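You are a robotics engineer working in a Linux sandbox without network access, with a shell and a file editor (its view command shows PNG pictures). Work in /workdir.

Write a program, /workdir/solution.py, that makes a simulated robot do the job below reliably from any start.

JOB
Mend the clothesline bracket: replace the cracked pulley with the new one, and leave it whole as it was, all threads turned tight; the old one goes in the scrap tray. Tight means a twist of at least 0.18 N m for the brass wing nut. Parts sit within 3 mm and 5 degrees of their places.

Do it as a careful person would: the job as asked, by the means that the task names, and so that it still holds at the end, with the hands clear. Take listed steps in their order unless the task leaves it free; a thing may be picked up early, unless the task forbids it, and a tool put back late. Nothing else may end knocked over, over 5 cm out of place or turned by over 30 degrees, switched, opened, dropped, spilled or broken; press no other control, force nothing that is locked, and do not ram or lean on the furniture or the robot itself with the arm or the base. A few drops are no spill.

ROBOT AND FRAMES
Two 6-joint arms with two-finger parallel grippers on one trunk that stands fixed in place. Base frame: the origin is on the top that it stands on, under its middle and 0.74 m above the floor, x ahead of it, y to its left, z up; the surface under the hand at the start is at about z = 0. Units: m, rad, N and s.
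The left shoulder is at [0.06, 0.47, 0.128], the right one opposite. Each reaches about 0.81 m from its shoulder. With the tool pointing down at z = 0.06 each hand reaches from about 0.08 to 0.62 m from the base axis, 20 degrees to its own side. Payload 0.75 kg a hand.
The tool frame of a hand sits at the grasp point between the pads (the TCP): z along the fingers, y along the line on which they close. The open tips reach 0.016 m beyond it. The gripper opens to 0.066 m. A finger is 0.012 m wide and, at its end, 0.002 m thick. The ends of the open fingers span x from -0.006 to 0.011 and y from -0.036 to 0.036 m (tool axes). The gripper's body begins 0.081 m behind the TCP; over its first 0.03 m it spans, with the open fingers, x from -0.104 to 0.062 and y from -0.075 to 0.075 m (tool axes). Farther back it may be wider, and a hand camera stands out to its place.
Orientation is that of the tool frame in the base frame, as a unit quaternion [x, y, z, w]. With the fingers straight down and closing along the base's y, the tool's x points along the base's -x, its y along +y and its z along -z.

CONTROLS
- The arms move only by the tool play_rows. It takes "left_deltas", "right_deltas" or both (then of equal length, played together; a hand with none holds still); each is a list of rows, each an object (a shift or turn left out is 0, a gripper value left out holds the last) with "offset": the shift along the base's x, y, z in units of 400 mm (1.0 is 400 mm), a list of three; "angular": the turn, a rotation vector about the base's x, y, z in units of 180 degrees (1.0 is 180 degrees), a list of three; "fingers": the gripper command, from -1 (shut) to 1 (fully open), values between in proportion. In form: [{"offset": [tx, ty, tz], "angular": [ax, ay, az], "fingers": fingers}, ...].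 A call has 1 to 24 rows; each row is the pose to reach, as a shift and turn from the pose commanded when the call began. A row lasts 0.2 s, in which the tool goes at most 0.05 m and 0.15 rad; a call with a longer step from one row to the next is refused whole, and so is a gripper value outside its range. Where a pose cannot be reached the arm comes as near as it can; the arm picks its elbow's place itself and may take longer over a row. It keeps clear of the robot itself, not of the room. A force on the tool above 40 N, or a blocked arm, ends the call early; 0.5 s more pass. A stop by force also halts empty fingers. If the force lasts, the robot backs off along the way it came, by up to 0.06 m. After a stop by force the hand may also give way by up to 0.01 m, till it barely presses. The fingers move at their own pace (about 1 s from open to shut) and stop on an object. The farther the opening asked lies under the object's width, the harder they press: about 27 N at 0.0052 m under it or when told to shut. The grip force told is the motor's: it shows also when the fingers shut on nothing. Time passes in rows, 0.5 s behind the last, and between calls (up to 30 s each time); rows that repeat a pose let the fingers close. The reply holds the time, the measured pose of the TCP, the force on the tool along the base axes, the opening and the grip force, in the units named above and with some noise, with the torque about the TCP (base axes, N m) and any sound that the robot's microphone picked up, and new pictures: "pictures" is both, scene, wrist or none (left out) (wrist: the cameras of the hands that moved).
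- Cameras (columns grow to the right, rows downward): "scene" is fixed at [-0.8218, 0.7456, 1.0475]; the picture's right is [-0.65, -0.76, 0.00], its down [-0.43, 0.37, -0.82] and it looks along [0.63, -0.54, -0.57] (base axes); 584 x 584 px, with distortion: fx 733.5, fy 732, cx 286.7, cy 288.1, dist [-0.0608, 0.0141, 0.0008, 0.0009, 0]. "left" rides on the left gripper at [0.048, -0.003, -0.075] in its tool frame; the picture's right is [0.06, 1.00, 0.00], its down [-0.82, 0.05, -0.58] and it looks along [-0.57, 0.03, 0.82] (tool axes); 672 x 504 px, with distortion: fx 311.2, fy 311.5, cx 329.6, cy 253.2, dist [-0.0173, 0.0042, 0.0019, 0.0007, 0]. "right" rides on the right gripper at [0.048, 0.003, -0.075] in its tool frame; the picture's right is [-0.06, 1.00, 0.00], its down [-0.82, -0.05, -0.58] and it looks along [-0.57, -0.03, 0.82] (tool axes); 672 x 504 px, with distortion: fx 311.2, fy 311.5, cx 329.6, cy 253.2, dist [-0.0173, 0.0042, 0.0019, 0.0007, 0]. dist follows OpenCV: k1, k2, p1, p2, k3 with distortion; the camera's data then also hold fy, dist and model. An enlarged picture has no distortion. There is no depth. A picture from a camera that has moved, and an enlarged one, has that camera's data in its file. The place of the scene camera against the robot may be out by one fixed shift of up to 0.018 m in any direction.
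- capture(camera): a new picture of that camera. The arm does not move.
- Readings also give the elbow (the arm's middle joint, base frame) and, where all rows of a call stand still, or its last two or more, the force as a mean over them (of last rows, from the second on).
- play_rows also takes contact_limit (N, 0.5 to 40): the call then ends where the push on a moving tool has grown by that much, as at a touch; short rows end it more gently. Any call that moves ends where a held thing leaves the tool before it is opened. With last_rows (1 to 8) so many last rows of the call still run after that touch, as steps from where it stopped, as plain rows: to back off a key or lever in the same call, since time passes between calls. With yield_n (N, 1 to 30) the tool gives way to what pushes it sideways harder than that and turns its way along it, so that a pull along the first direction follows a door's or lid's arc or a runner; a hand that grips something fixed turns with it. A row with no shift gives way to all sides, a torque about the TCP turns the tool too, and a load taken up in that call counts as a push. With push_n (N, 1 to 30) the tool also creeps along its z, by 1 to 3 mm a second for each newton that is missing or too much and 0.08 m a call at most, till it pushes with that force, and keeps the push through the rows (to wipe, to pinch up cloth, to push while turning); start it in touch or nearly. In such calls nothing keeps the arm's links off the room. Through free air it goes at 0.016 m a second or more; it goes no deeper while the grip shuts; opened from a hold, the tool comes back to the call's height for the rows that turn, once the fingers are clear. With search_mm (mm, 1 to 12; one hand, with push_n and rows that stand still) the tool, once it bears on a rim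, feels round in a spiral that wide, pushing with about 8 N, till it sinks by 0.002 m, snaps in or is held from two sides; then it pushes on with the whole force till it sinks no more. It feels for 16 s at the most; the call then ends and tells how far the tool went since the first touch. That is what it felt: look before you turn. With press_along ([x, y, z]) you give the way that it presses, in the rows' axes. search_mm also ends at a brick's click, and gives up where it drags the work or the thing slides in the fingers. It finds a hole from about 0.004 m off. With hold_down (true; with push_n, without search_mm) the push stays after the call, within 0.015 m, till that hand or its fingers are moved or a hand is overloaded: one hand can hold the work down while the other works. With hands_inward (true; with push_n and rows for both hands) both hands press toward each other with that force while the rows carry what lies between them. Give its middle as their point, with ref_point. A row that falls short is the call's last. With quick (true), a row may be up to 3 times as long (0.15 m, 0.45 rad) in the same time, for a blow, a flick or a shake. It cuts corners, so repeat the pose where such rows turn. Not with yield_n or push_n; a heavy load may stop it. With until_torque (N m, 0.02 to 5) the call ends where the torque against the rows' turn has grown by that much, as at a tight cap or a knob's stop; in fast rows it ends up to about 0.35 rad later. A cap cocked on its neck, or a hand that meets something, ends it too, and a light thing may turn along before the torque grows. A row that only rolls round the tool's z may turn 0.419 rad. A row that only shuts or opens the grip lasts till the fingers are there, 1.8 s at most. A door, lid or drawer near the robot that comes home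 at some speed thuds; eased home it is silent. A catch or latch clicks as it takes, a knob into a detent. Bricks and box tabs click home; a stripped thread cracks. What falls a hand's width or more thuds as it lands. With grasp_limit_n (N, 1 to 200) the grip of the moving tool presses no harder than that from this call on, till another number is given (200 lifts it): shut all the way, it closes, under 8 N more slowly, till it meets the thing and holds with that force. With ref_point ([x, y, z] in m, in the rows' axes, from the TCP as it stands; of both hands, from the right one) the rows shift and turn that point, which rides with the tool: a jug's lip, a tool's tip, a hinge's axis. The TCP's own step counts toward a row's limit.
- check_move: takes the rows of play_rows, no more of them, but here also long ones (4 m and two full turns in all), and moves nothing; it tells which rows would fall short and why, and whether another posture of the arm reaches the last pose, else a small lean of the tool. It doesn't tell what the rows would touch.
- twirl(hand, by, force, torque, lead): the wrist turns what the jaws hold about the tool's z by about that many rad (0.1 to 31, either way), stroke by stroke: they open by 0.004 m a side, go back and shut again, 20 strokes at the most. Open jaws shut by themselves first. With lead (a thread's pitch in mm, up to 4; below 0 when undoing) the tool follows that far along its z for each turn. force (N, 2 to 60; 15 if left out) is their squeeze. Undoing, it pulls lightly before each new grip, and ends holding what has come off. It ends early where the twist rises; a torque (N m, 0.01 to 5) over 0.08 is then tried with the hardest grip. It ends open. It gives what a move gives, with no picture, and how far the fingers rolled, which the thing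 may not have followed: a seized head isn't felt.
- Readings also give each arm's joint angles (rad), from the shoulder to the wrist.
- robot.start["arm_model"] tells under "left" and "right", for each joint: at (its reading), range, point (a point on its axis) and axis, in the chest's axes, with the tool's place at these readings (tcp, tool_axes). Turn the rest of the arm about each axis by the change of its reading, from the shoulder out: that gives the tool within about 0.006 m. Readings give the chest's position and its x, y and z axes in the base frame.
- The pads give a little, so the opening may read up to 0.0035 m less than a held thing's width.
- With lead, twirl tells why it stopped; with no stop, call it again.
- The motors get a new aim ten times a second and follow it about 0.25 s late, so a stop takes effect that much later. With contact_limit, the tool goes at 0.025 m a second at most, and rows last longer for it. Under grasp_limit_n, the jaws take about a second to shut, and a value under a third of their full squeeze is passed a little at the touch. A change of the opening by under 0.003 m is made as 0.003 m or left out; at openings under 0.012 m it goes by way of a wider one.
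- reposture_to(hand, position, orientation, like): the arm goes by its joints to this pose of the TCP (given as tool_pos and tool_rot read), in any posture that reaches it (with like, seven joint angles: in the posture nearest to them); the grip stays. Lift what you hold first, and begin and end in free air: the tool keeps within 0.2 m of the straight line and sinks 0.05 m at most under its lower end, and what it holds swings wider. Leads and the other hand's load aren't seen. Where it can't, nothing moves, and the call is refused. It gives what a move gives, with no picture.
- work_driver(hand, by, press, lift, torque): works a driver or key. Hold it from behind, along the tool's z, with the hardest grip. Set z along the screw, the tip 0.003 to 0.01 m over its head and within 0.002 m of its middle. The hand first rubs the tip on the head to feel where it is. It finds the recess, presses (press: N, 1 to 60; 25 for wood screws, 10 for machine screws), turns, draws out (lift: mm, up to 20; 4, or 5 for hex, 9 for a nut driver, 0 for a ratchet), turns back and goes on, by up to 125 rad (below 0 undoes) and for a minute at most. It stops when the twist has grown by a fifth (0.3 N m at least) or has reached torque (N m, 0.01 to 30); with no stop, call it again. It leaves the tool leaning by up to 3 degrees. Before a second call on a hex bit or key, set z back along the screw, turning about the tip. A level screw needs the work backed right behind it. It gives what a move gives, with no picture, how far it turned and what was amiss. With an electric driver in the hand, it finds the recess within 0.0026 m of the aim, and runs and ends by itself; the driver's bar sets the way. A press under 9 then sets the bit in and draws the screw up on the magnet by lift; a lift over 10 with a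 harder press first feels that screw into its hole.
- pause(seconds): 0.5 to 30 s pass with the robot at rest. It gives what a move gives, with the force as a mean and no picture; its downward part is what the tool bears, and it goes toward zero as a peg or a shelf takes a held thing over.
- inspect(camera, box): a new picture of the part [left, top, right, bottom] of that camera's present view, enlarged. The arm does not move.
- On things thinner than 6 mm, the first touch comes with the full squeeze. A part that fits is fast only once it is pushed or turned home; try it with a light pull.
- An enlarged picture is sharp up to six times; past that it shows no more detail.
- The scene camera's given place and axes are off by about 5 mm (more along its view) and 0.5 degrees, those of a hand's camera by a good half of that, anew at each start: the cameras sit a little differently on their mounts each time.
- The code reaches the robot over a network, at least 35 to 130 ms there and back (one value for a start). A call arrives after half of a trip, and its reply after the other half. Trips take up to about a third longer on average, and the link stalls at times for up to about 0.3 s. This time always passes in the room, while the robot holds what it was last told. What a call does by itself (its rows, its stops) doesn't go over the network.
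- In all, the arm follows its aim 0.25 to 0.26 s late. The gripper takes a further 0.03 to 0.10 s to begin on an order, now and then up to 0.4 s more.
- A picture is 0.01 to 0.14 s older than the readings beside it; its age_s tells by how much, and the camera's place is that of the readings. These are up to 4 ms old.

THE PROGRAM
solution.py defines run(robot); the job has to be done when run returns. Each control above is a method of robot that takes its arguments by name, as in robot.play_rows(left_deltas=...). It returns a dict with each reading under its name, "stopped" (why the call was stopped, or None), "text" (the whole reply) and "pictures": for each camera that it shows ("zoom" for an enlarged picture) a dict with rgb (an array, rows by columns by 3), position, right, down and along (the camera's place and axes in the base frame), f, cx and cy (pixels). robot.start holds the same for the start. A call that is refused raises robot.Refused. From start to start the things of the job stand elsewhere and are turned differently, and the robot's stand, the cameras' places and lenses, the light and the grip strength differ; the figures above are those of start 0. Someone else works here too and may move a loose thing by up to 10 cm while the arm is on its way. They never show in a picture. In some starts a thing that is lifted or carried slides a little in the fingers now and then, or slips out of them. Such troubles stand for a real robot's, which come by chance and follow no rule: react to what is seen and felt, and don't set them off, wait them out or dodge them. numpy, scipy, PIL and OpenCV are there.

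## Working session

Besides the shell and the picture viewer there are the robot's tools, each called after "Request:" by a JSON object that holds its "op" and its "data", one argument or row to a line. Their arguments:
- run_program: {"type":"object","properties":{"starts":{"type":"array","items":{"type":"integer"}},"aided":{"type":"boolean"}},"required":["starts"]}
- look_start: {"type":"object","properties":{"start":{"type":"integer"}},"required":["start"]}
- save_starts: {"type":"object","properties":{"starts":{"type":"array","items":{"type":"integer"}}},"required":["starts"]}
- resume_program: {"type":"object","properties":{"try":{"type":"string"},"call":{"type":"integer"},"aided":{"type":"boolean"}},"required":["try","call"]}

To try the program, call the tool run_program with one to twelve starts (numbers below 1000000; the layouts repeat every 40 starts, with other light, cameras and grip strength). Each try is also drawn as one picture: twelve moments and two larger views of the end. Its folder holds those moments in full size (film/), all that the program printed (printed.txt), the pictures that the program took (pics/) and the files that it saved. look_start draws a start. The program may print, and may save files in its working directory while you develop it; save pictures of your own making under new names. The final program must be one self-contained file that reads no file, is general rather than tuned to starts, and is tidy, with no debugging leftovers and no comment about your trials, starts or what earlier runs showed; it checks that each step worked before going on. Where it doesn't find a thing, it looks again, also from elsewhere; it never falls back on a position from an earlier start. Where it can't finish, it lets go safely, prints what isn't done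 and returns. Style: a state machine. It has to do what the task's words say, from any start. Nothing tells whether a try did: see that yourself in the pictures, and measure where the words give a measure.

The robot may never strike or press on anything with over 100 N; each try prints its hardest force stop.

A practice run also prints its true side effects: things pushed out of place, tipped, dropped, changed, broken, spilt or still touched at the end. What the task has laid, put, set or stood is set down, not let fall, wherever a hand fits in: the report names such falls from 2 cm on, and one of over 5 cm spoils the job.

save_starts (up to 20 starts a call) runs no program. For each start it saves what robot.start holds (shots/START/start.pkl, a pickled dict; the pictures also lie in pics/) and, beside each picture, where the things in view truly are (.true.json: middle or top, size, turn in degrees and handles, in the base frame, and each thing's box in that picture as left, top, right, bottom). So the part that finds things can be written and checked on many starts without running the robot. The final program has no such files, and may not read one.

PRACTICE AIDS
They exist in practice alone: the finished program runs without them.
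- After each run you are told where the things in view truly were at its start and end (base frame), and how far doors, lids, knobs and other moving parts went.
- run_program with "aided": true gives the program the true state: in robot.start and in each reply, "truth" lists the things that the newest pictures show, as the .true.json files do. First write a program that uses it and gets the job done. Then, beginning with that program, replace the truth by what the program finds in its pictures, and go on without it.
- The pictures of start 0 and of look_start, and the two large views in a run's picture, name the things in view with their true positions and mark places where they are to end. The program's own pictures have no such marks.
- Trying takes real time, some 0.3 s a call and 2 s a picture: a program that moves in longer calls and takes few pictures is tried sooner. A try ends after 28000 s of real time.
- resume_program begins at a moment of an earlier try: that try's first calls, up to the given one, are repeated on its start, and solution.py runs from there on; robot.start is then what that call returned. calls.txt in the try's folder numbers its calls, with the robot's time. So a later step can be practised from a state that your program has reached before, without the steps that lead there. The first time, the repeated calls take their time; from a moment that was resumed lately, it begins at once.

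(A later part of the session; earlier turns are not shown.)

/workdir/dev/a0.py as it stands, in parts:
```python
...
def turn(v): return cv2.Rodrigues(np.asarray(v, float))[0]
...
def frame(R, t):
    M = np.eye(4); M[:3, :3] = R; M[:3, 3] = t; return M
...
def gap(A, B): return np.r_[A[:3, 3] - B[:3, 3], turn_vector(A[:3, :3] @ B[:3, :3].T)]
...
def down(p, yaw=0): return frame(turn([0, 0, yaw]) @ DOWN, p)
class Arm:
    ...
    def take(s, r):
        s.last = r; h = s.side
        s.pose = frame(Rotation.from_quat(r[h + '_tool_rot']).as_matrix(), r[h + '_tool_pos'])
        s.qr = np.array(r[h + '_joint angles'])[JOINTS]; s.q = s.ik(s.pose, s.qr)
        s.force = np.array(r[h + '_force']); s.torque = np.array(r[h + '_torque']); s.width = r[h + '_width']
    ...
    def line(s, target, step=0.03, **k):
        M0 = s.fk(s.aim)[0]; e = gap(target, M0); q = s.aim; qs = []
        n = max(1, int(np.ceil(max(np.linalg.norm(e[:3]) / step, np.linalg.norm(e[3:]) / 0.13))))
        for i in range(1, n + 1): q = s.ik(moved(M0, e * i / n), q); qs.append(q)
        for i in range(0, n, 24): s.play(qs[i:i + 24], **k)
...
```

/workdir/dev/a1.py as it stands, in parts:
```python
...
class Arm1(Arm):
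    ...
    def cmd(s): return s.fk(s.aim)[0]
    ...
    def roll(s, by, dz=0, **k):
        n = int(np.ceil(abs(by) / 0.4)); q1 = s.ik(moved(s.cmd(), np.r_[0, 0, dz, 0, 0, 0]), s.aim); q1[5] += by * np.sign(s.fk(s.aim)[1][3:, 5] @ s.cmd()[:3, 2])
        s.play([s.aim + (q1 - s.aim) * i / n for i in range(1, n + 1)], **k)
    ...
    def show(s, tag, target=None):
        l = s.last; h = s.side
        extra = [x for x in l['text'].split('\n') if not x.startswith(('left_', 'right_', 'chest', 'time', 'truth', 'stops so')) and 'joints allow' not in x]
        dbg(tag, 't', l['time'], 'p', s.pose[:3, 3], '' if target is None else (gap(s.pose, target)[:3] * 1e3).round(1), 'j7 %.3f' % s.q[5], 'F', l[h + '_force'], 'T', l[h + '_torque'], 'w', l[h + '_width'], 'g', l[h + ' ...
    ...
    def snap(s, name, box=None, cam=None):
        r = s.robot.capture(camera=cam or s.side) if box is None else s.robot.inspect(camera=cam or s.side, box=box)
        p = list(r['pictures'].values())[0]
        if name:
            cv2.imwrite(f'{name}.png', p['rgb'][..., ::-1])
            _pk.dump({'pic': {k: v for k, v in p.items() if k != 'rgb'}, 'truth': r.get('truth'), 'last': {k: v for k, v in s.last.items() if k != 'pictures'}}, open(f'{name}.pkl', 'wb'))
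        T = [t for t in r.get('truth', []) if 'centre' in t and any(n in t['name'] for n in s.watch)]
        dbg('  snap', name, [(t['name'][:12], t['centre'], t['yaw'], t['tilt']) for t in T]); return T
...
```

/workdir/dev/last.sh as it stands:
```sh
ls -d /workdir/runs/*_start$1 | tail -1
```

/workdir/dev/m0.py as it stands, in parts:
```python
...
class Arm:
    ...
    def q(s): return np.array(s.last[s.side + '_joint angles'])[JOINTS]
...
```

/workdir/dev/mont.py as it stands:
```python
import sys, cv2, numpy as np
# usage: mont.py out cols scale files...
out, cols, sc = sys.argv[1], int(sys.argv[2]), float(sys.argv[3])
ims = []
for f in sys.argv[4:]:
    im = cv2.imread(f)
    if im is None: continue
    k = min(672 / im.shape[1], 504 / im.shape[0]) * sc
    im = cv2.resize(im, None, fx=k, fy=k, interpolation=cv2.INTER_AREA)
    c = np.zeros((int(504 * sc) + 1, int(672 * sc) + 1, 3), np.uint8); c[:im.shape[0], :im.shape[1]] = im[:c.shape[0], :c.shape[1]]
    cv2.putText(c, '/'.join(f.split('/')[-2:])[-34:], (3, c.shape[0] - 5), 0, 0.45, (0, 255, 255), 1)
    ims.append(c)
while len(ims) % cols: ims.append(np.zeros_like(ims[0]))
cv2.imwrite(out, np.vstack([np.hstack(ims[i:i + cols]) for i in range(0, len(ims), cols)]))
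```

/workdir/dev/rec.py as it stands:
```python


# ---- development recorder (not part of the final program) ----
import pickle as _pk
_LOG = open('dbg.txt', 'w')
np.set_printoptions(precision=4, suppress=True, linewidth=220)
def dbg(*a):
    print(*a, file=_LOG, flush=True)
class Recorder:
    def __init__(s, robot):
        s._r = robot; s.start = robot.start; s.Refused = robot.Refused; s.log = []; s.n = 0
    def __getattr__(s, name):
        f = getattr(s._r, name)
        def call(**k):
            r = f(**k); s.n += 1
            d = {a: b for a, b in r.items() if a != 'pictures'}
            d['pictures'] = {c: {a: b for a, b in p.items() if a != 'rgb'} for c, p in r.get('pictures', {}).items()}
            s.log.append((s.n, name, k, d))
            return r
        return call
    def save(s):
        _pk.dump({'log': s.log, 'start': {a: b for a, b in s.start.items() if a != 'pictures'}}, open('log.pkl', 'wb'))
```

```bash
cd /workdir; cd $(dev/last.sh 0); pwd; sed -e "s/brass wing n/n/g; s/; the commanded pose is now the measured one//; s/the right tool went since the first touch//; s/('n', \[0.291, -0.197, 0.011\], -69.0, 0), //; s/stopped in row 2 (right hand)//" dbg.txt | cut -c1-200 | grep -v "^fine\|w 0.04" | sed -z 's/\n  snap None//g'
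```

```text
/workdir/runs/016_start0
  snap None [('n', [0.195, -0.195, 0.105], -103.0, 0)]
grip t 1082.4 p [ 0.1939 -0.2009  0.1141]  j7 -0.278 F [-1.9, -2.4, 0.2] T [0.04, -0.1, -0.05] w 0.0132 g 26.9 
on 0 t 1085.4 p [ 0.1944 -0.2007  0.1136]  j7 2.849 F [1.1, 1.8, 2.4] T [-0.13, 0.1, 0.11] w 0.0132 g 26.8  [('n', [0.195, -0.195, 0.104], 79.0, 0)]
grip t 1097.1 p [ 0.1945 -0.201   0.1127]  j7 -0.282 F [0.8, 0.7, 0.0] T [-0.03, 0.09, 0.06] w 0.0132 g 27.0 
on 1 t 1100.1 p [ 0.1945 -0.2008  0.1122]  j7 2.855 F [0.1, -0.3, 0.9] T [-0.15, 0.07, 0.1] w 0.0132 g 27.1  [('n', [0.195, -0.195, 0.104], -100.0, 0)]
grip t 1111.9 p [ 0.1945 -0.2008  0.1121]  j7 -0.280 F [-1.0, -2.5, 0.4] T [0.0, -0.09, -0.04] w 0.0132 g 27.4 
on 2 t 1115.5 p [ 0.1943 -0.2009  0.1114]  j7 2.854 F [0.3, 0.5, 4.7] T [-0.13, 0.09, 0.11] w 0.0132 g 26.8  [('n', [0.195, -0.195, 0.103], 83.0, 0)]
grip t 1131.0 p [ 0.1946 -0.2005  0.1118]  j7 -0.278 F [-0.1, 0.3, 0.3] T [0.09, 0.0, 0.04] w 0.0132 g 27.4 
on 3 t 1133.6 p [ 0.1946 -0.2005  0.1112]  j7 2.853 F [2.7, 2.6, 1.3] T [-0.14, 0.14, 0.11] w 0.0124 g 26.8  [('n', [0.195, -0.195, 0.103], -82.0, 0)]
grip t 1148.7 p [ 0.1943 -0.2007  0.111 ]  j7 -0.281 F [0.7, 1.0, 1.4] T [-0.14, 0.13, -0.03] w 0.0124 g 26.9 
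on 4 t 1152.2 p [ 0.1944 -0.2006  0.1105]  j7 2.853 F [0.5, 0.5, 0.2] T [-0.1, 0.04, 0.09] w 0.0124 g 27.6  [('n', [0.195, -0.195, 0.102], 100.0, 0)]
grip t 1167.3 p [ 0.1947 -0.1999  0.1107]  j7 -0.281 F [-0.4, 1.1, -0.2] T [-0.08, -0.01, -0.03] w 0.0124 g 26.9 
on 5 t 1170.9 p [ 0.1941 -0.2019  0.1099]  j7 2.854 F [0.5, -1.4, 4.1] T [-0.21, 0.03, 0.16] w 0.0124 g 26.6  [('n', [0.195, -0.195, 0.102], -79.0, 0)]
grip t 1183.2 p [ 0.1944 -0.2012  0.1101]  j7 -0.280 F [0.9, 0.4, 0.1] T [-0.01, 0.09, 0.08] w 0.0124 g 27.4 
on 6 t 1186.2 p [ 0.1947 -0.2005  0.1093]  j7 2.847 F [1.8, 2.4, 0.4] T [-0.09, -0.01, 0.03] w 0.0124 g 27.1  [('n', [0.195, -0.195, 0.101], 101.0, 0)]
grip t 1194.7 p [ 0.1947 -0.2     0.1101]  j7 -0.279 F [0.9, 1.9, 0.6] T [-0.04, -0.11, -0.03] w 0.0124 g 26.9 
on 7 t 1198.6 p [ 0.194  -0.2019  0.1095]  j7 2.857 F [2.5, -0.4, 3.0] T [-0.14, 0.07, 0.13] w 0.0124 g 27.0  [('n', [0.195, -0.195, 0.101], -79.0, 0)]
grip t 1213.6 p [ 0.1948 -0.1996  0.1087]  j7 -0.275 F [0.0, 0.6, -1.3] T [-0.02, -0.07, -0.03] w 0.0124 g 26.9 
on 8 t 1216.7 p [ 0.1942 -0.202   0.1079]  j7 2.852 F [-0.9, 1.0, 0.3] T [-0.06, 0.06, 0.12] w 0.0124 g 27.2  [('n', [0.195, -0.195, 0.1], 101.0, 0)]
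grip t 1231.8 p [ 0.1948 -0.1999  0.108 ]  j7 -0.279 F [0.7, 2.4, 0.5] T [-0.15, -0.04, -0.04] w 0.0124 g 26.6 
on 9 t 1236.0 p [ 0.1943 -0.2018  0.1075]  j7 2.847 F [-0.6, -2.0, 1.4] T [-0.2, 0.03, 0.14] w 0.0124 g 27.2  [('n', [0.195, -0.195, 0.1], -79.0, 0)]
grip t 1247.8 p [ 0.1945 -0.2011  0.1079]  j7 -0.276 F [0.3, -0.2, 0.0] T [0.05, -0.05, 0.0] w 0.0124 g 26.9 
on 10 t 1251.2 p [ 0.1946 -0.2009  0.1074]  j7 2.854 F [3.8, 5.3, 0.2] T [-0.14, 0.14, 0.1] w 0.0124 g 27.0  [('n', [0.195, -0.195, 0.099], 101.0, 0)]
grip t 1260.3 p [ 0.1942 -0.2024  0.1074]  j7 -0.278 F [1.7, 1.4, -0.7] T [-0.17, -0.01, 0.01] w 0.0124 g 26.8 
t t 1261.1 p [ 0.1941 -0.2023  0.1074]  j7 -0.190 F [-0.1, 0.1, 0.4] T [-0.2, -0.01, 0.12] w 0.0124 g 27.0  [('n', [0.195, -0.195, 0.099], 95.0, 0)]
t t 1262.2 p [ 0.1939 -0.2023  0.1074]  j7 -0.087 F [0.9, 0.3, 1.9] T [-0.16, -0.02, 0.14] w 0.0124 g 26.8  [('n', [0.195, -0.195, 0.099], 89.0, 0)]
t t 1263.3 p [ 0.1938 -0.2022  0.1074]  j7 0.010 F [-0.4, -2.5, 0.5] T [-0.08, -0.01, 0.13] w 0.0124 g 26.3  [('n', [0.195, -0.195, 0.099], 84.0, 0)]
t t 1264.3 p [ 0.1937 -0.2021  0.1074]  j7 0.111 F [-0.7, -2.3, 0.1] T [0.04, -0.14, 0.12] w 0.0124 g 26.7  [('n', [0.195, -0.195, 0.099], 78.0, 0)]
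t t 1265.3 p [ 0.1935 -0.2018  0.1075]  j7 0.210 F [0.4, -0.3, 0.1] T [-0.11, -0.02, 0.13] w 0.0124 g 27.3  [('n', [0.195, -0.195, 0.099], 72.0, 0)]
t t 1266.2 p [ 0.1934 -0.2017  0.1075]  j7 0.310 F [-0.1, 0.5, 2.8] T [-0.21, -0.01, 0.16] w 0.0124 g 26.9  [('n', [0.195, -0.195, 0.099], 66.0, 0)]
t t 1267.2 p [ 0.1934 -0.2016  0.1075]  j7 0.407 F [0.5, 1.4, 2.6] T [-0.21, 0.0, 0.1] w 0.0124 g 27.2  [('n', [0.195, -0.195, 0.099], 61.0, 0)]
t t 1268.1 p [ 0.1933 -0.2015  0.1075]  j7 0.505 F [0.7, 0.8, -0.3] T [-0.11, -0.12, 0.14] w 0.0124 g 27.2  [('n', [0.195, -0.195, 0.099], 55.0, 0)]
t t 1269.1 p [ 0.1932 -0.2014  0.1075]  j7 0.606 F [1.8, 1.7, 0.9] T [-0.18, -0.07, 0.14] w 0.0124 g 27.1  [('n', [0.195, -0.195, 0.099], 49.0, 0)]
t t 1270.0 p [ 0.1932 -0.2013  0.1077]  j7 0.709 F [1.6, 1.7, 2.1] T [-0.22, -0.05, 0.15] w 0.0124 g 26.6  [('n', [0.195, -0.195, 0.099], 43.0, 0)]
t t 1271.0 p [ 0.1931 -0.2012  0.1077]  j7 0.803 F [1.2, 2.5, 1.2] T [-0.18, -0.06, 0.15] w 0.0124 g 26.3  [('n', [0.195, -0.195, 0.099], 38.0, 0)]
t t 1271.9 p [ 0.1931 -0.201   0.1076]  j7 0.904 F [1.5, 2.8, 0.9] T [-0.25, -0.03, 0.17] w 0.0124 g 26.9  [('n', [0.195, -0.195, 0.099], 32.0, 0)]
t t 1272.9 p [ 0.1931 -0.2009  0.1076]  j7 1.001 F [1.6, 2.4, 1.7] T [-0.22, -0.02, 0.12] w 0.0124 g 27.4  [('n', [0.195, -0.195, 0.099], 26.0, 0)]
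t t 1273.9 p [ 0.1931 -0.2008  0.1076]  j7 1.104 F [1.2, 2.6, 1.3] T [-0.23, -0.02, 0.13] w 0.0124 g 27.4  [('n', [0.195, -0.195, 0.099], 21.0, 0)]
t t 1274.8 p [ 0.1932 -0.2007  0.1074]  j7 1.203 F [1.1, 3.0, 3.1] T [-0.37, 0.06, 0.16] w 0.0124 g 26.9  [('n', [0.195, -0.195, 0.099], 15.0, 0)]
t t 1275.8 p [ 0.1933 -0.2006  0.1074]  j7 1.301 F [0.2, 2.9, 2.2] T [-0.2, -0.03, 0.13] w 0.0124 g 27.3  [('n', [0.195, -0.195, 0.099], 9.0, 0)]
t t 1276.8 p [ 0.1933 -0.2005  0.1074]  j7 1.399 F [0.2, 1.0, -0.2] T [-0.19, -0.06, 0.11] w 0.0124 g 27.0  [('n', [0.195, -0.195, 0.099], 3.0, 0)]
t t 1277.7 p [ 0.1934 -0.2003  0.1074]  j7 1.510 F [1.1, 2.0, 0.3] T [-0.15, 0.13, 0.12] w 0.0124 g 26.3  [('n', [0.195, -0.195, 0.099], -3.0, 0)]
t t 1278.6 p [ 0.1934 -0.2002  0.1073]  j7 1.611 F [0.1, 2.8, -0.3] T [-0.07, 0.12, 0.07] w 0.0124 g 26.7  [('n', [0.195, -0.195, 0.099], -9.0, 0)]
t t 1279.6 p [ 0.1933 -0.2     0.1073]  j7 1.703 F [2.2, 4.7, 0.1] T [-0.27, 0.04, 0.12] w 0.0124 g 26.6  [('n', [0.195, -0.195, 0.099], -14.0, 0)]
t t 1280.5 p [ 0.1934 -0.1999  0.1073]  j7 1.811 F [0.9, 1.4, -0.3] T [-0.1, 0.05, 0.08] w 0.0124 g 27.1  [('n', [0.195, -0.195, 0.099], -20.0, 0)]
t t 1281.4 p [ 0.1935 -0.1998  0.1073]  j7 1.911 F [0.5, 2.3, -0.3] T [-0.15, 0.07, 0.09] w 0.0124 g 27.3  [('n', [0.195, -0.195, 0.099], -26.0, 0)]
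t t 1282.3 p [ 0.1936 -0.1997  0.1072]  j7 2.008 F [0.0, 2.1, 1.0] T [-0.05, 0.07, 0.09] w 0.0124 g 27.5  [('n', [0.195, -0.195, 0.099], -32.0, 0)]
t t 1283.3 p [ 0.1938 -0.1997  0.1072]  j7 2.110 F [1.5, 4.2, -0.5] T [-0.17, 0.12, 0.08] w 0.0124 g 26.5  [('n', [0.195, -0.195, 0.099], -37.0, 0)]
t t 1284.3 p [ 0.1941 -0.1994  0.1072]  j7 2.217 F [3.4, 3.9, -0.5] T [-0.09, 0.06, 0.11] w 0.0124 g 27.2  [('n', [0.195, -0.195, 0.099], -43.0, 0)]
t t 1285.2 p [ 0.1942 -0.1994  0.1072]  j7 2.313 F [2.1, 4.4, 0.0] T [-0.06, 0.05, 0.06] w 0.0124 g 27.4  [('n', [0.195, -0.195, 0.099], -49.0, 0)]
t t 1286.1 p [ 0.1944 -0.1994  0.1071]  j7 2.418 F [2.2, 2.9, -0.8] T [-0.07, 0.04, 0.08] w 0.0124 g 27.3  [('n', [0.195, -0.195, 0.099], -55.0, 0)]
t t 1287.1 p [ 0.1945 -0.1994  0.1071]  j7 2.523 F [2.4, 3.9, -0.8] T [-0.02, 0.14, 0.06] w 0.0124 g 27.8  [('n', [0.195, -0.195, 0.099], -61.0, 0)]
t t 1288.1 p [ 0.1946 -0.1994  0.1071]  j7 2.611 F [3.9, 3.9, -0.2] T [-0.09, -0.05, 0.13] w 0.0124 g 26.9  [('n', [0.195, -0.195, 0.099], -66.0, 0)]
t t 1289.0 p [ 0.1949 -0.1994  0.1071]  j7 2.721 F [2.6, 3.9, 0.1] T [-0.06, 0.16, 0.08] w 0.0124 g 27.2  [('n', [0.195, -0.195, 0.099], -72.0, 0)]
t t 1290.0 p [ 0.195  -0.1994  0.1071]  j7 2.811 F [3.5, 4.1, -0.3] T [-0.15, -0.04, 0.1] w 0.0124 g 27.7  [('n', [0.195, -0.195, 0.099], -77.0, 0)]
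grip t 1299.1 p [ 0.1943 -0.201   0.1077]  j7 -0.314 F [-0.1, 1.0, 0.1] T [-0.01, -0.1, -0.05] w 0.0124 g 26.8 
t t 1299.9 p [ 0.1943 -0.201   0.1077]  j7 -0.224 F [1.9, 1.5, 0.7] T [-0.09, -0.02, 0.12] w 0.0124 g 27.1  [('n', [0.195, -0.195, 0.099], -83.0, 0)]
t t 1301.0 p [ 0.1943 -0.201   0.1077]  j7 -0.123 F [1.7, 0.7, 0.3] T [-0.08, -0.11, 0.15] w 0.0124 g 27.2  [('n', [0.195, -0.195, 0.099], -88.0, 0)]
t t 1302.2 p [ 0.1943 -0.201   0.1077]  j7 -0.024 F [1.0, 2.0, -0.1] T [-0.16, -0.05, 0.16] w 0.0124 g 26.9  [('n', [0.195, -0.195, 0.099], -94.0, 0)]
t t 1303.2 p [ 0.1943 -0.201   0.1077]  j7 0.076 F [1.3, 0.7, 0.3] T [-0.13, -0.02, 0.16] w 0.0124 g 27.7  [('n', [0.195, -0.195, 0.099], -100.0, 0)]
t t 1304.1 p [ 0.1942 -0.201   0.1077]  j7 0.177 F [1.4, 0.6, -0.1] T [-0.11, 0.03, 0.13] w 0.0124 g 27.2  [('n', [0.195, -0.195, 0.099], -106.0, 0)]
t t 1305.1 p [ 0.1942 -0.201   0.1077]  j7 0.271 F [1.2, 0.6, 0.2] T [-0.13, 0.02, 0.14] w 0.0124 g 27.2  [('n', [0.195, -0.195, 0.099], -111.0, 0)]
t t 1306.0 p [ 0.1942 -0.201   0.1077]  j7 0.375 F [0.7, 2.1, 0.8] T [-0.11, -0.09, 0.15] w 0.0124 g 26.9  [('n', [0.195, -0.195, 0.099], -117.0, 0)]
t t 1307.0 p [ 0.1942 -0.2009  0.1076]  j7 0.467 F [1.6, 1.4, -0.4] T [-0.15, -0.08, 0.18] w 0.0124 g 26.6  [('n', [0.195, -0.195, 0.099], -123.0, 0)]
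t t 1308.1 p [ 0.1942 -0.2009  0.1076]  j7 0.568 F [2.2, 1.8, -0.5] T [-0.1, -0.03, 0.17] w 0.0124 g 26.6  [('n', [0.195, -0.195, 0.099], -128.0, 0)]
t t 1309.1 p [ 0.1942 -0.2009  0.1076]  j7 0.670 F [1.6, 2.4, 0.6] T [-0.18, -0.06, 0.19] w 0.0124 g 27.3  [('n', [0.195, -0.195, 0.099], -134.0, 0)]
t t 1310.0 p [ 0.1942 -0.2009  0.1076]  j7 0.766 F [2.0, 1.2, 0.0] T [-0.07, -0.02, 0.25] w 0.0124 g 27.1  [('n', [0.195, -0.195, 0.099], -140.0, 0)]
t t 1311.2 p [ 0.1941 -0.2009  0.1076]  j7 0.864 F [0.7, 1.7, 0.4] T [-0.09, -0.12, 0.26] w 0.0124 g 27.4  [('n', [0.195, -0.195, 0.099], -144.0, 0)]
```

```bash
cd /workdir/dev; cat > e13.py <<'E'
def run(robot):
    robot = Recorder(robot); a = Arm1(robot, 'right'); Y = np.pi / 2
    for k in range(30):
        a.roll(0.06); a.show('t'); a.snap(None); a.take(robot.pause(seconds=2)); dbg('      mean', a.torque, a.q[5] - a.aim[5])
    robot.save()
E
cat a0.py rec.py a1.py e13.py > ../solution.py; tail -1 ../runs/016_start0/calls.txt
```

```text
767 1311.3 s capture
```

Request:
{"op": "resume_program", "data": {
  "try": "016_start0",
  "call": 767,
  "aided": true
}}

```text
start 0: the program ran to its end; ended at 1418 s after 90 calls; force stops 0; side effects: tendedero nut is still touched; picture: runs/017_start0/film.png
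truly, at the start (base frame, m): pulley middle [0.195, -0.015, 0.068], turned -90.0 degrees; pulley middle [0.234, -0.332, 0.009], turned -114.0 degrees; pulley middle [0.195, -0.195, 0.068], turned -90.0 degrees; keeper bar middle [0.195, -0.105, 0.083], turned -90.0 degrees; brass wing nut middle [0.195, -0.015, 0.099], turned -90.0 degrees; brass wing nut middle [0.195, -0.195, 0.099], turned -90.0 degrees; cracked pulley middle [0.195, -0.105, 0.068], turned -90.0 degrees; scrap tray top [0.23, 0.195, 0.004], turned -86.0 degrees; leaflet middle [0.492, -0.034, 0.133], turned -73.0 degrees; scrap tray middle [0.23, 0.195, 0.014], turned -86.0 degrees
truly, at the end (base frame, m): pulley middle [0.195, -0.015, 0.068], turned -90.0 degrees; pulley middle [0.234, -0.332, 0.009], turned -114.0 degrees; pulley middle [0.195, -0.195, 0.068], turned -90.0 degrees; keeper bar middle [0.195, -0.105, 0.083], turned -90.0 degrees; brass wing nut middle [0.291, -0.197, 0.011], turned -69.0 degrees; brass wing nut middle [0.195, -0.195, 0.099], turned 134.0 degrees; cracked pulley middle [0.196, -0.105, 0.068], turned -88.0 degrees; scrap tray top [0.23, 0.195, 0.004], turned -86.0 degrees; leaflet middle [0.492, -0.034, 0.133], turned -73.0 degrees; scrap tray middle [0.23, 0.195, 0.014], turned -86.0 degrees
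```

```bash
cd /workdir; cd $(dev/last.sh 0); pwd; sed -e "s/brass wing n/n/g; s/; the commanded pose is now the measured one//; s/the right tool went since the first touch//; s/('n', \[0.291, -0.197, 0.011\], -69.0, 0), //; s/stopped in row 2 (right hand)//" dbg.txt | cut -c1-200 | grep -v "^fine\|w 0.04" | sed -z 's/\n  snap None//g; s/\n      mean//g' | cut -c38-
```

```text
/workdir/runs/017_start0
]  j7 0.924 F [1.5, 2.5, -0.9] T [-0.14, -0.04, 0.27] w 0.0124 g 26.6  [('n', [0.195, -0.195, 0.099], -147.0, 0)] [-0.17  0.02  0.18] 0.004938387958628776
]  j7 0.984 F [1.6, 0.7, 0.4] T [-0.08, 0.02, 0.34] w 0.0124 g 26.9  [('n', [0.195, -0.195, 0.099], -150.0, 0)] [-0.14  0.03  0.17] 0.002523947674760385
]  j7 1.035 F [1.2, 1.6, -0.6] T [-0.1, -0.08, 0.39] w 0.0124 g 27.3  [('n', [0.195, -0.195, 0.099], -153.0, 0)] [-0.15  0.03  0.21] -0.004773956890693487
]  j7 1.103 F [-0.4, -1.7, 0.1] T [0.08, 0.01, 0.4] w 0.0124 g 27.2  [('n', [0.195, -0.195, 0.099], -156.0, 0)] [-0.02  0.06  0.19] 0.0038862433492703463
]  j7 1.158 F [-0.2, -0.5, -0.2] T [-0.1, 0.02, 0.44] w 0.0126 g 26.8  [('n', [0.195, -0.195, 0.099], -159.0, 0)] [ 0.04 -0.06  0.25] 0.002435091476014284
]  j7 1.224 F [0.0, -2.1, 0.0] T [0.03, 0.06, 0.45] w 0.0126 g 27.1  [('n', [0.195, -0.195, 0.099], -162.0, 0)] [ 0.08 -0.08  0.27] 0.00698167491480306
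]  j7 1.279 F [1.5, -1.1, 1.4] T [-0.08, -0.01, 0.51] w 0.0126 g 26.9  [('n', [0.195, -0.195, 0.099], -165.0, 0)] [ 0.   -0.12  0.32] -0.0012864269017858199
]  j7 1.346 F [-0.5, -1.5, 0.1] T [0.05, 0.09, 0.57] w 0.0126 g 26.7  [('n', [0.195, -0.195, 0.099], -168.0, 0)] [ 0.1  -0.04  0.37] 0.008608828761455412
]  j7 1.394 F [1.1, -1.8, -0.8] T [0.1, -0.04, 0.62] w 0.0126 g 27.2  [('n', [0.195, -0.195, 0.099], -171.0, 0)] [ 0.09 -0.18  0.4 ] 0.0034392277508921154
]  j7 1.458 F [1.0, -0.8, 0.0] T [0.07, 0.01, 0.65] w 0.0128 g 27.2  [('n', [0.195, -0.195, 0.099], -174.0, 0)] [ 0.11 -0.11  0.42] 0.004694798964714808
]  j7 1.528 F [1.0, -2.0, 0.2] T [0.16, 0.12, 0.71] w 0.0128 g 26.9  [('n', [0.195, -0.195, 0.099], -177.0, 0)] [ 0.19 -0.1   0.41] 0.008461888773229509
]  j7 1.575 F [0.1, -1.7, -0.1] T [0.19, -0.04, 0.77] w 0.013 g 27.1  [('n', [0.195, -0.195, 0.099], -179.0, 0)] [ 0.13 -0.15  0.48] -9.135700480555897e-05
]  j7 1.641 F [2.0, -1.2, 0.0] T [0.14, 0.11, 0.79] w 0.013 g 27.0  [('n', [0.195, -0.195, 0.099], 177.0, 0)] [ 0.12 -0.17  0.51] 0.0037643032591949677
]  j7 1.714 F [0.7, -2.0, -0.1] T [0.17, -0.03, 0.51] w 0.0136 g 27.0  [('n', [0.195, -0.195, 0.099], 175.0, 0)] [ 0.09 -0.06  0.47] 0.008558224430303296
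]  j7 1.770 F [1.7, 0.2, -0.1] T [0.13, -0.07, 0.56] w 0.014 g 27.1  [('n', [0.195, -0.195, 0.099], 174.0, 0)] [ 0.01 -0.01  0.49] 0.005579152885589966
]  j7 1.835 F [0.1, -3.9, 0.1] T [0.15, -0.1, 0.49] w 0.0144 g 26.5  [('n', [0.195, -0.195, 0.099], 173.0, 0)] [0.04 0.   0.46] 0.01203378488999185
]  j7 1.884 F [0.8, -2.2, 0.4] T [0.02, -0.05, 0.81] w 0.0146 g 27.1  [('n', [0.195, -0.195, 0.099], 172.0, 0)] [-0.05  0.    0.57] 0.008273477130768425
]  j7 1.943 F [0.6, -2.8, 0.1] T [0.0, 0.14, 0.95] w 0.0144 g 27.3  [('n', [0.195, -0.195, 0.099], 169.0, 0)] [-0.07  0.    0.63] 0.008638501240034291
]  j7 2.005 F [1.5, -4.0, 0.0] T [-0.05, 0.16, 0.96] w 0.0144 g 26.7  [('n', [0.195, -0.195, 0.099], 166.0, 0)] [-0.02  0.01  0.65] 0.012801346274290637
]  j7 2.065 F [1.5, -2.8, 0.0] T [-0.02, 0.19, 0.99] w 0.0144 g 26.8  [('n', [0.195, -0.195, 0.099], 162.0, 0)] [-0.04  0.03  0.7 ] 0.01311477955706808
]  j7 2.118 F [2.1, -2.6, 2.1] T [-0.17, -0.13, 1.11] w 0.0144 g 27.5  [('n', [0.195, -0.195, 0.099], 159.0, 0)] [-0.21 -0.09  0.72] 0.007260275643202085
]  j7 2.181 F [2.2, -4.2, -0.4] T [-0.12, 0.33, 1.14] w 0.0144 g 27.0  [('n', [0.195, -0.195, 0.099], 156.0, 0)] [-0.18 -0.19  0.75] 0.00710700265739117
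]  j7 2.233 F [1.6, -3.6, 0.5] T [-0.19, -0.05, 1.2] w 0.0144 g 27.1  [('n', [0.195, -0.195, 0.099], 153.0, 0)] [-0.18 -0.14  0.8 ] 0.002271420309030159
]  j7 2.302 F [1.3, -3.2, 0.1] T [-0.1, 0.31, 1.23] w 0.0146 g 27.2  [('n', [0.195, -0.195, 0.099], 150.0, 0)] [-0.14 -0.02  0.82] 0.008594527941357288
]  j7 2.353 F [2.2, -2.4, 0.0] T [-0.24, 0.04, 1.3] w 0.0148 g 26.7  [('n', [0.195, -0.195, 0.099], 147.0, 0)] [-0.18 -0.07  0.91] 0.007327875488426283
]  j7 2.411 F [2.0, -1.6, -0.6] T [-0.26, -0.02, 1.36] w 0.0152 g 27.1  [('n', [0.195, -0.195, 0.099], 144.0, 0)] [-0.19  0.01  0.9 ] 0.0025441366774661134
]  j7 2.482 F [1.8, -3.0, 0.3] T [-0.11, 0.22, 1.4] w 0.0164 g 27.4  [('n', [0.195, -0.195, 0.099], 143.0, 0)] [-0.23 -0.05  0.87] 0.013386365810978962
]  j7 2.534 F [2.9, -2.6, 0.0] T [-0.19, 0.09, 1.4] w 0.0164 g 26.7  [('n', [0.195, -0.195, 0.099], 140.0, 0)] [-0.1   0.02  0.97] 0.007347058904817683
]  j7 2.594 F [1.9, -2.8, 0.4] T [-0.27, 0.09, 1.49] w 0.0168 g 26.9  [('n', [0.195, -0.195, 0.099], 137.0, 0)] [-0.2  -0.05  0.97] 0.006365058858017747
]  j7 2.652 F [2.6, -1.9, 0.0] T [-0.22, 0.09, 1.51] w 0.0174 g 26.7  [('n', [0.195, -0.195, 0.099], 135.0, 0)] [-0.1   0.05  1.04] 0.0011253638313553083
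```

```bash
cd /workdir; python - <<'E'
import glob,cv2,numpy as np
fs=[f'shots/{s}/pics/000_scene.png' for s in (3,4,13,22,25,32)]
import subprocess
subprocess.run(['python','dev/mont.py','pics/v.png','3','0.9']+fs)
E
ls runs/004_start0/*.png | xargs -n1 basename | tr '\n' ' '
```

```text
b_left_00.png b_left_01.png b_left_02.png b_left_03.png b_left_04.png b_left_05.png b_left_06.png b_left_07.png b_left_08.png b_left_09.png b_left_10.png b_left_11.png b_right_00.png b_right_01.png b_right_02.png b_right_03.png b_right_04.png b_right_05.png b_right_06.png b_right_07.png b_right_08.png b_right_09.png b_right_10.png b_right_11.png b_right_12.png b_right_13.png b_right_14.png b_right_15.png b_right_16.png b_right_17.png b_right_18.png b_right_19.png b_right_20.png b_right_21.png b_right_22.png b_right_23.png f_left_0.png f_left_14.png f_left_40.png f_left_66.png f_right_0.png f_right_14.png f_right_40.png f_right_66.png film.png fz_left_14.png fz_left_66.png fz_right_14.png fz_right_66.png s_left_00.png s_left_01.png s_left_02.png s_left_03.png s_left_04.png s_left_05.png s_left_06.png s_left_07.png s_left_08.png s_left_09.png s_left_10.png s_left_11.png s_left_12.png s_left_13.png s_right_00.png s_right_01.png s_right_02.png s_right_03.png s_right_04.png s_right_05.png s_right_06.png s_right_07.png s_right_08.png s_right_09.png s_right_10.png s_right_11.png s_right_12.png s_right_13.png 
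```

View /workdir/pics/v.png

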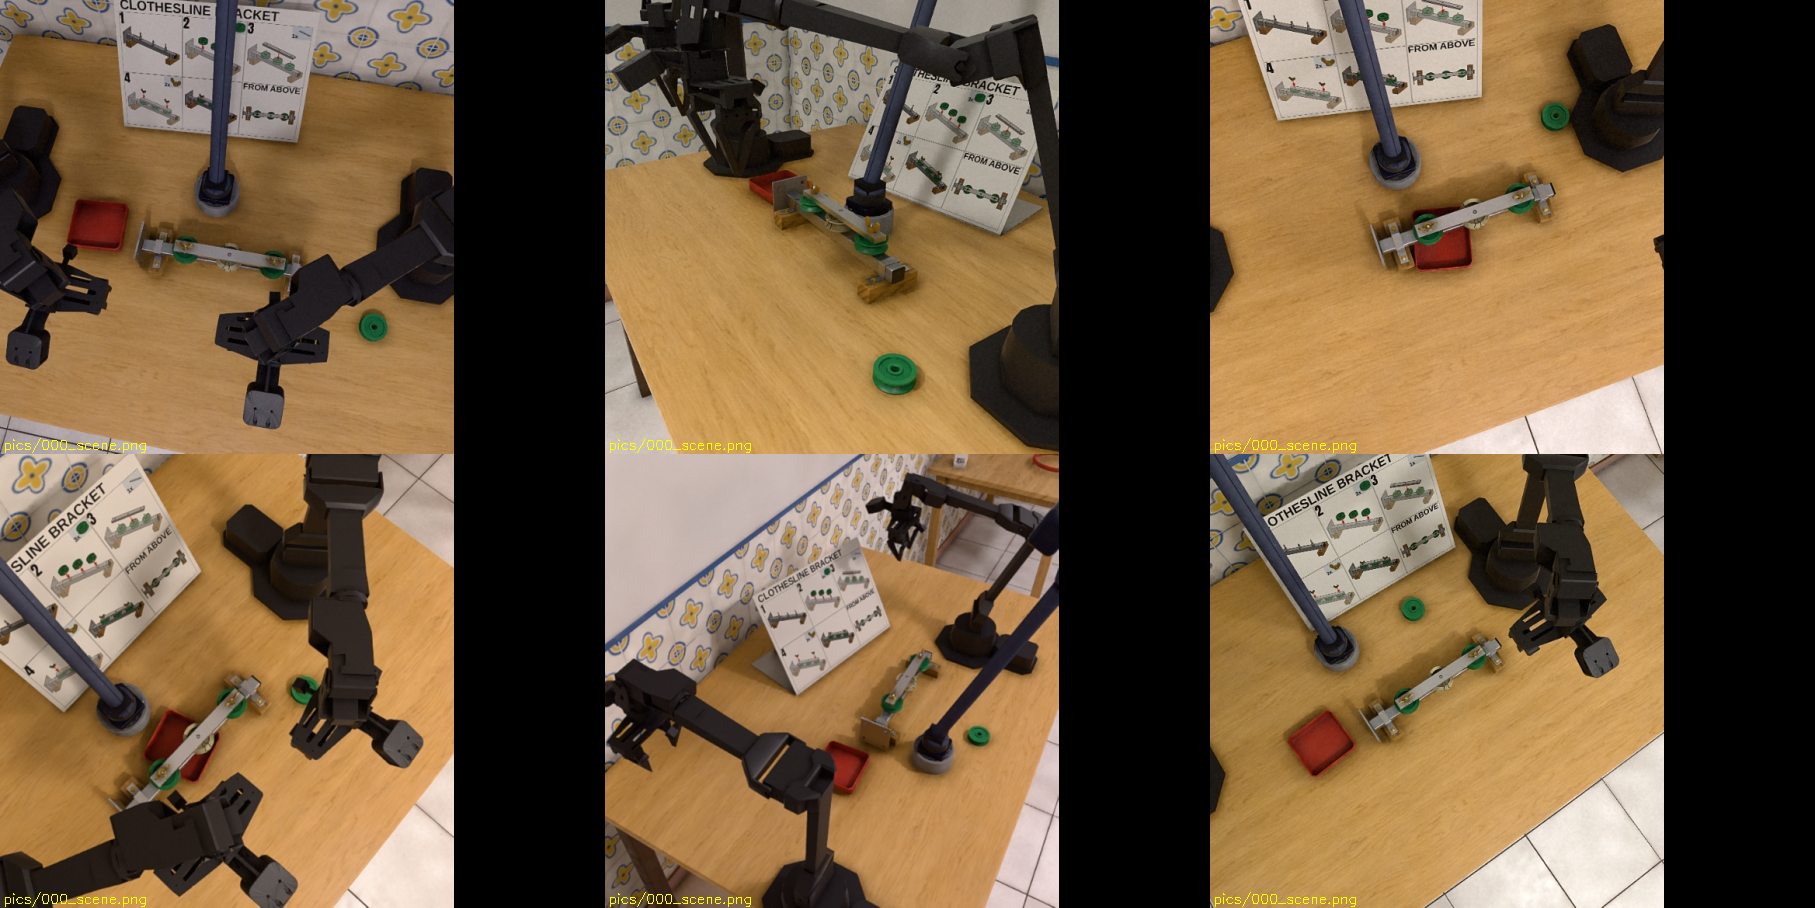

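```bash
cd /workdir/dev; cat > e14.py <<'E'
def run(robot):
    robot = Recorder(robot); a = Arm1(robot, 'right'); b = Arm1(robot, 'left'); Y = np.pi / 2
    b.line(down([0.25, 0.30, 0.30])); b.line(down([0.25, 0.26, 0.30], -Y))
    b.line(down([0.25, 0.2, 0.36], -Y) @ frame(turn([0, -1.1, 0]), [0, 0, 0])); b.show('b')
    a.line(down([0.25, -0.16, 0.30]))
    for i, y in enumerate((0, Y)):
        a.line(down([0.25, -0.16, 0.30], y)); b.take(a.last); b.snap('h%d' % i)
    a.line(down([0.25, -0.3, 0.30]))
    b.line(down([0.2, 0.26, 0.25], -Y) @ frame(turn([0, -.8, 0]), [0, 0, 0])); b.line(down([0.1, 0.24, 0.2], -Y - .3) @ frame(turn([0, -1.1, 0]), [0, 0, 0])); b.snap('pole')
    b.line(down([0.25, 0.30, 0.30]))
    a.line(down([0.12, -0.15, 0.15])); a.line(down([0.12, -0.15, 0.15]) @ frame(turn([0, -.6, 0]), [0, 0, 0])); a.snap('side0')
    a.line(down([0.11, -0.18, 0.13]) @ frame(turn([0, -.9, 0]), [0, 0, 0])); a.snap('side1')
    a.line(down([0.14, -0.0, 0.15], 0.2) @ frame(turn([0, -.6, 0]), [0, 0, 0])); a.snap('side2')
    for P in ([0.06, 0, 0.02], [0.08, 0, 0.02], [0.1, 0, 0.02], [0.12, 0, 0.02], [0.1, 0, 0.1], [0.1, 0, 0.15], [0.07, 0, 0.15], [0.04, 0, 0.15], [-0.08, -0.122, 0.02], [0.01, -0.338, 0.02]):
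        for y in (0, Y, -Y):
            d = gap(down(P, y), a.cmd()); r = robot.check_move(right_deltas=[{'offset': (d[:3] / .4).tolist(), 'angular': (d[3:] / np.pi).tolist()}]); dbg(P, round(y, 1), r['text'][:230].replace('\n', ' | '), list(r) if y == 0 and P[0] == 0.06 else '')
    robot.save()
E
cat a0.py rec.py a1.py e14.py > ../solution.py
```

```text
(no output)
```

Request:
{"op": "run_program", "data": {
  "starts": [0],
  "aided": true
}}

```text
start 0: the program ran to its end; ended at 36 s after 50 calls; force stops 0; side effects: none; picture: runs/018_start0/film.png
truly, at the start (base frame, m): pulley middle [0.195, -0.015, 0.068], turned -90.0 degrees; pulley middle [0.234, -0.332, 0.009], turned -114.0 degrees; pulley middle [0.195, -0.195, 0.068], turned -90.0 degrees; keeper bar middle [0.195, -0.105, 0.083], turned -90.0 degrees; brass wing nut middle [0.195, -0.015, 0.099], turned -90.0 degrees; brass wing nut middle [0.195, -0.195, 0.099], turned -90.0 degrees; cracked pulley middle [0.195, -0.105, 0.068], turned -90.0 degrees; scrap tray top [0.23, 0.195, 0.004], turned -86.0 degrees; leaflet middle [0.492, -0.034, 0.133], turned -73.0 degrees; scrap tray middle [0.23, 0.195, 0.014], turned -86.0 degrees
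truly, at the end (base frame, m): pulley middle [0.195, -0.015, 0.068], turned -90.0 degrees; pulley middle [0.234, -0.332, 0.009], turned -114.0 degrees; pulley middle [0.195, -0.195, 0.068], turned -90.0 degrees; keeper bar middle [0.195, -0.105, 0.083], turned -90.0 degrees; brass wing nut middle [0.195, -0.015, 0.099], turned -90.0 degrees; brass wing nut middle [0.195, -0.195, 0.099], turned -90.0 degrees; cracked pulley middle [0.195, -0.105, 0.068], turned -90.0 degrees; scrap tray top [0.23, 0.195, 0.004], turned -86.0 degrees; scrap tray middle [0.23, 0.195, 0.014], turned -86.0 degrees; leaflet middle [0.492, -0.034, 0.133], turned -73.0 degrees
```

```bash
cd /workdir; cd $(dev/last.sh 0); pwd; grep -v snap dbg.txt | cut -c1-250;  python ../../dev/mont.py /workdir/pics/v.png 3 0.8 h0.png h1.png pole.png side0.png side1.png side2.png
```

```text
/workdir/runs/018_start0
b t 8.3 p [0.2494 0.1992 0.3644]  j7 -1.246 F [2.9, -3.4, 2.5] T [0.12, 0.06, 0.0] w 0.066 g 0.2 
[0.06, 0, 0.02] 0 right hand would fall short: row 1 (row 1: the arm would meet the robot's body; short by 0.044 m and 0.175 rad; no clear posture reaches the last pose from here; it does with the tool turned by [-0.192, 0.192, 0.0] rad about the b [
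[0.06, 0, 0.02] 1.6 right hand would fall short: row 1 (row 1: the arm would meet the robot's body; short by 0.059 m and 0.559 rad; no clear posture reaches the last pose from here) 
[0.06, 0, 0.02] -1.6 right hand would fall short: row 1 (row 1: the arm would meet the robot's body; short by 0.059 m and 0.698 rad; no clear posture reaches the last pose from here) 
[0.08, 0, 0.02] 0 every row is in reach 
[0.08, 0, 0.02] 1.6 right hand would fall short: row 1 (row 1: the arm would meet the robot's body; short by 0.042 m and 0.436 rad; no clear posture reaches the last pose from here) 
[0.08, 0, 0.02] -1.6 right hand would fall short: row 1 (row 1: the arm would meet the robot's body; short by 0.044 m and 0.559 rad; no clear posture reaches the last pose from here) 
[0.1, 0, 0.02] 0 every row is in reach 
[0.1, 0, 0.02] 1.6 right hand would fall short: row 1 (row 1: the arm would meet the robot's body; short by 0.007 m and 0.087 rad; no clear posture reaches the last pose from here; it does with the tool turned by [-0.192, 0.192, 0.0] rad about the b 
[0.1, 0, 0.02] -1.6 right hand would fall short: row 1 (row 1: the arm would meet the robot's body; short by 0.01 m and 0.14 rad; no clear posture reaches the last pose from here; it does with the tool turned by [0.0, 0.262, 0.0] rad about the base a
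[0.12, 0, 0.02] 0 every row is in reach 
[0.12, 0, 0.02] 1.6 every row is in reach 
[0.12, 0, 0.02] -1.6 every row is in reach 
[0.1, 0, 0.1] 0 every row is in reach 
[0.1, 0, 0.1] 1.6 every row is in reach 
[0.1, 0, 0.1] -1.6 every row is in reach 
[0.1, 0, 0.15] 0 every row is in reach 
[0.1, 0, 0.15] 1.6 every row is in reach 
[0.1, 0, 0.15] -1.6 every row is in reach 
[0.07, 0, 0.15] 0 every row is in reach 
[0.07, 0, 0.15] 1.6 every row is in reach 
[0.07, 0, 0.15] -1.6 right hand would fall short: row 1 (row 1: joint 6 at its end (1 is at the shoulder); short by 0.004 m and 0.07 rad; no clear posture reaches the last pose from here; it does with the tool turned by [0.0, 0.262, 0.0] rad about th
[0.04, 0, 0.15] 0 every row is in reach 
[0.04, 0, 0.15] 1.6 right hand would fall short: row 1 (row 1: the arm would meet the robot's body; short by 0.017 m and 0.244 rad; no clear posture reaches the last pose from here; it does with the tool turned by [0.0, 0.524, 0.0] rad about the base
[0.04, 0, 0.15] -1.6 right hand would fall short: row 1 (row 1: the arm would meet the robot's body; short by 0.022 m and 0.401 rad; no clear posture reaches the last pose from here; it does with the tool turned by [0.0, 0.524, 0.0] rad about the bas
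[-0.08, -0.122, 0.02] 0 right hand would fall short: row 1 (row 1: the arm would meet the robot's body; short by 0.175 m and 0.384 rad; another posture of the arm reaches the last pose) 
[-0.08, -0.122, 0.02] 1.6 right hand would fall short: row 1 (row 1: the arm would meet the robot's body; short by 0.205 m and 1.065 rad; another posture of the arm reaches the last pose) 
[-0.08, -0.122, 0.02] -1.6 right hand would fall short: row 1 (row 1: the arm would meet the robot's body; short by 0.212 m and 1.379 rad; another posture of the arm reaches the last pose) 
[0.01, -0.338, 0.02] 0 right hand would fall short: row 1 (row 1: the arm would meet the robot's body; short by 0.045 m and 0.07 rad; no clear posture reaches the last pose from here) 
[0.01, -0.338, 0.02] 1.6 right hand would fall short: row 1 (row 1: the arm would meet the robot's body; short by 0.011 m and 0.035 rad; no clear posture reaches the last pose from here; it does with the tool turned by [-0.192, -0.192, 0.0] rad about
[0.01, -0.338, 0.02] -1.6 right hand would fall short: row 1 (row 1: joint 6 at its end (1 is at the shoulder); short by 0.086 m and 0.401 rad; no clear posture reaches the last pose from here; it does with the tool turned by [-0.192, -0.192, 0.0] ra
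```

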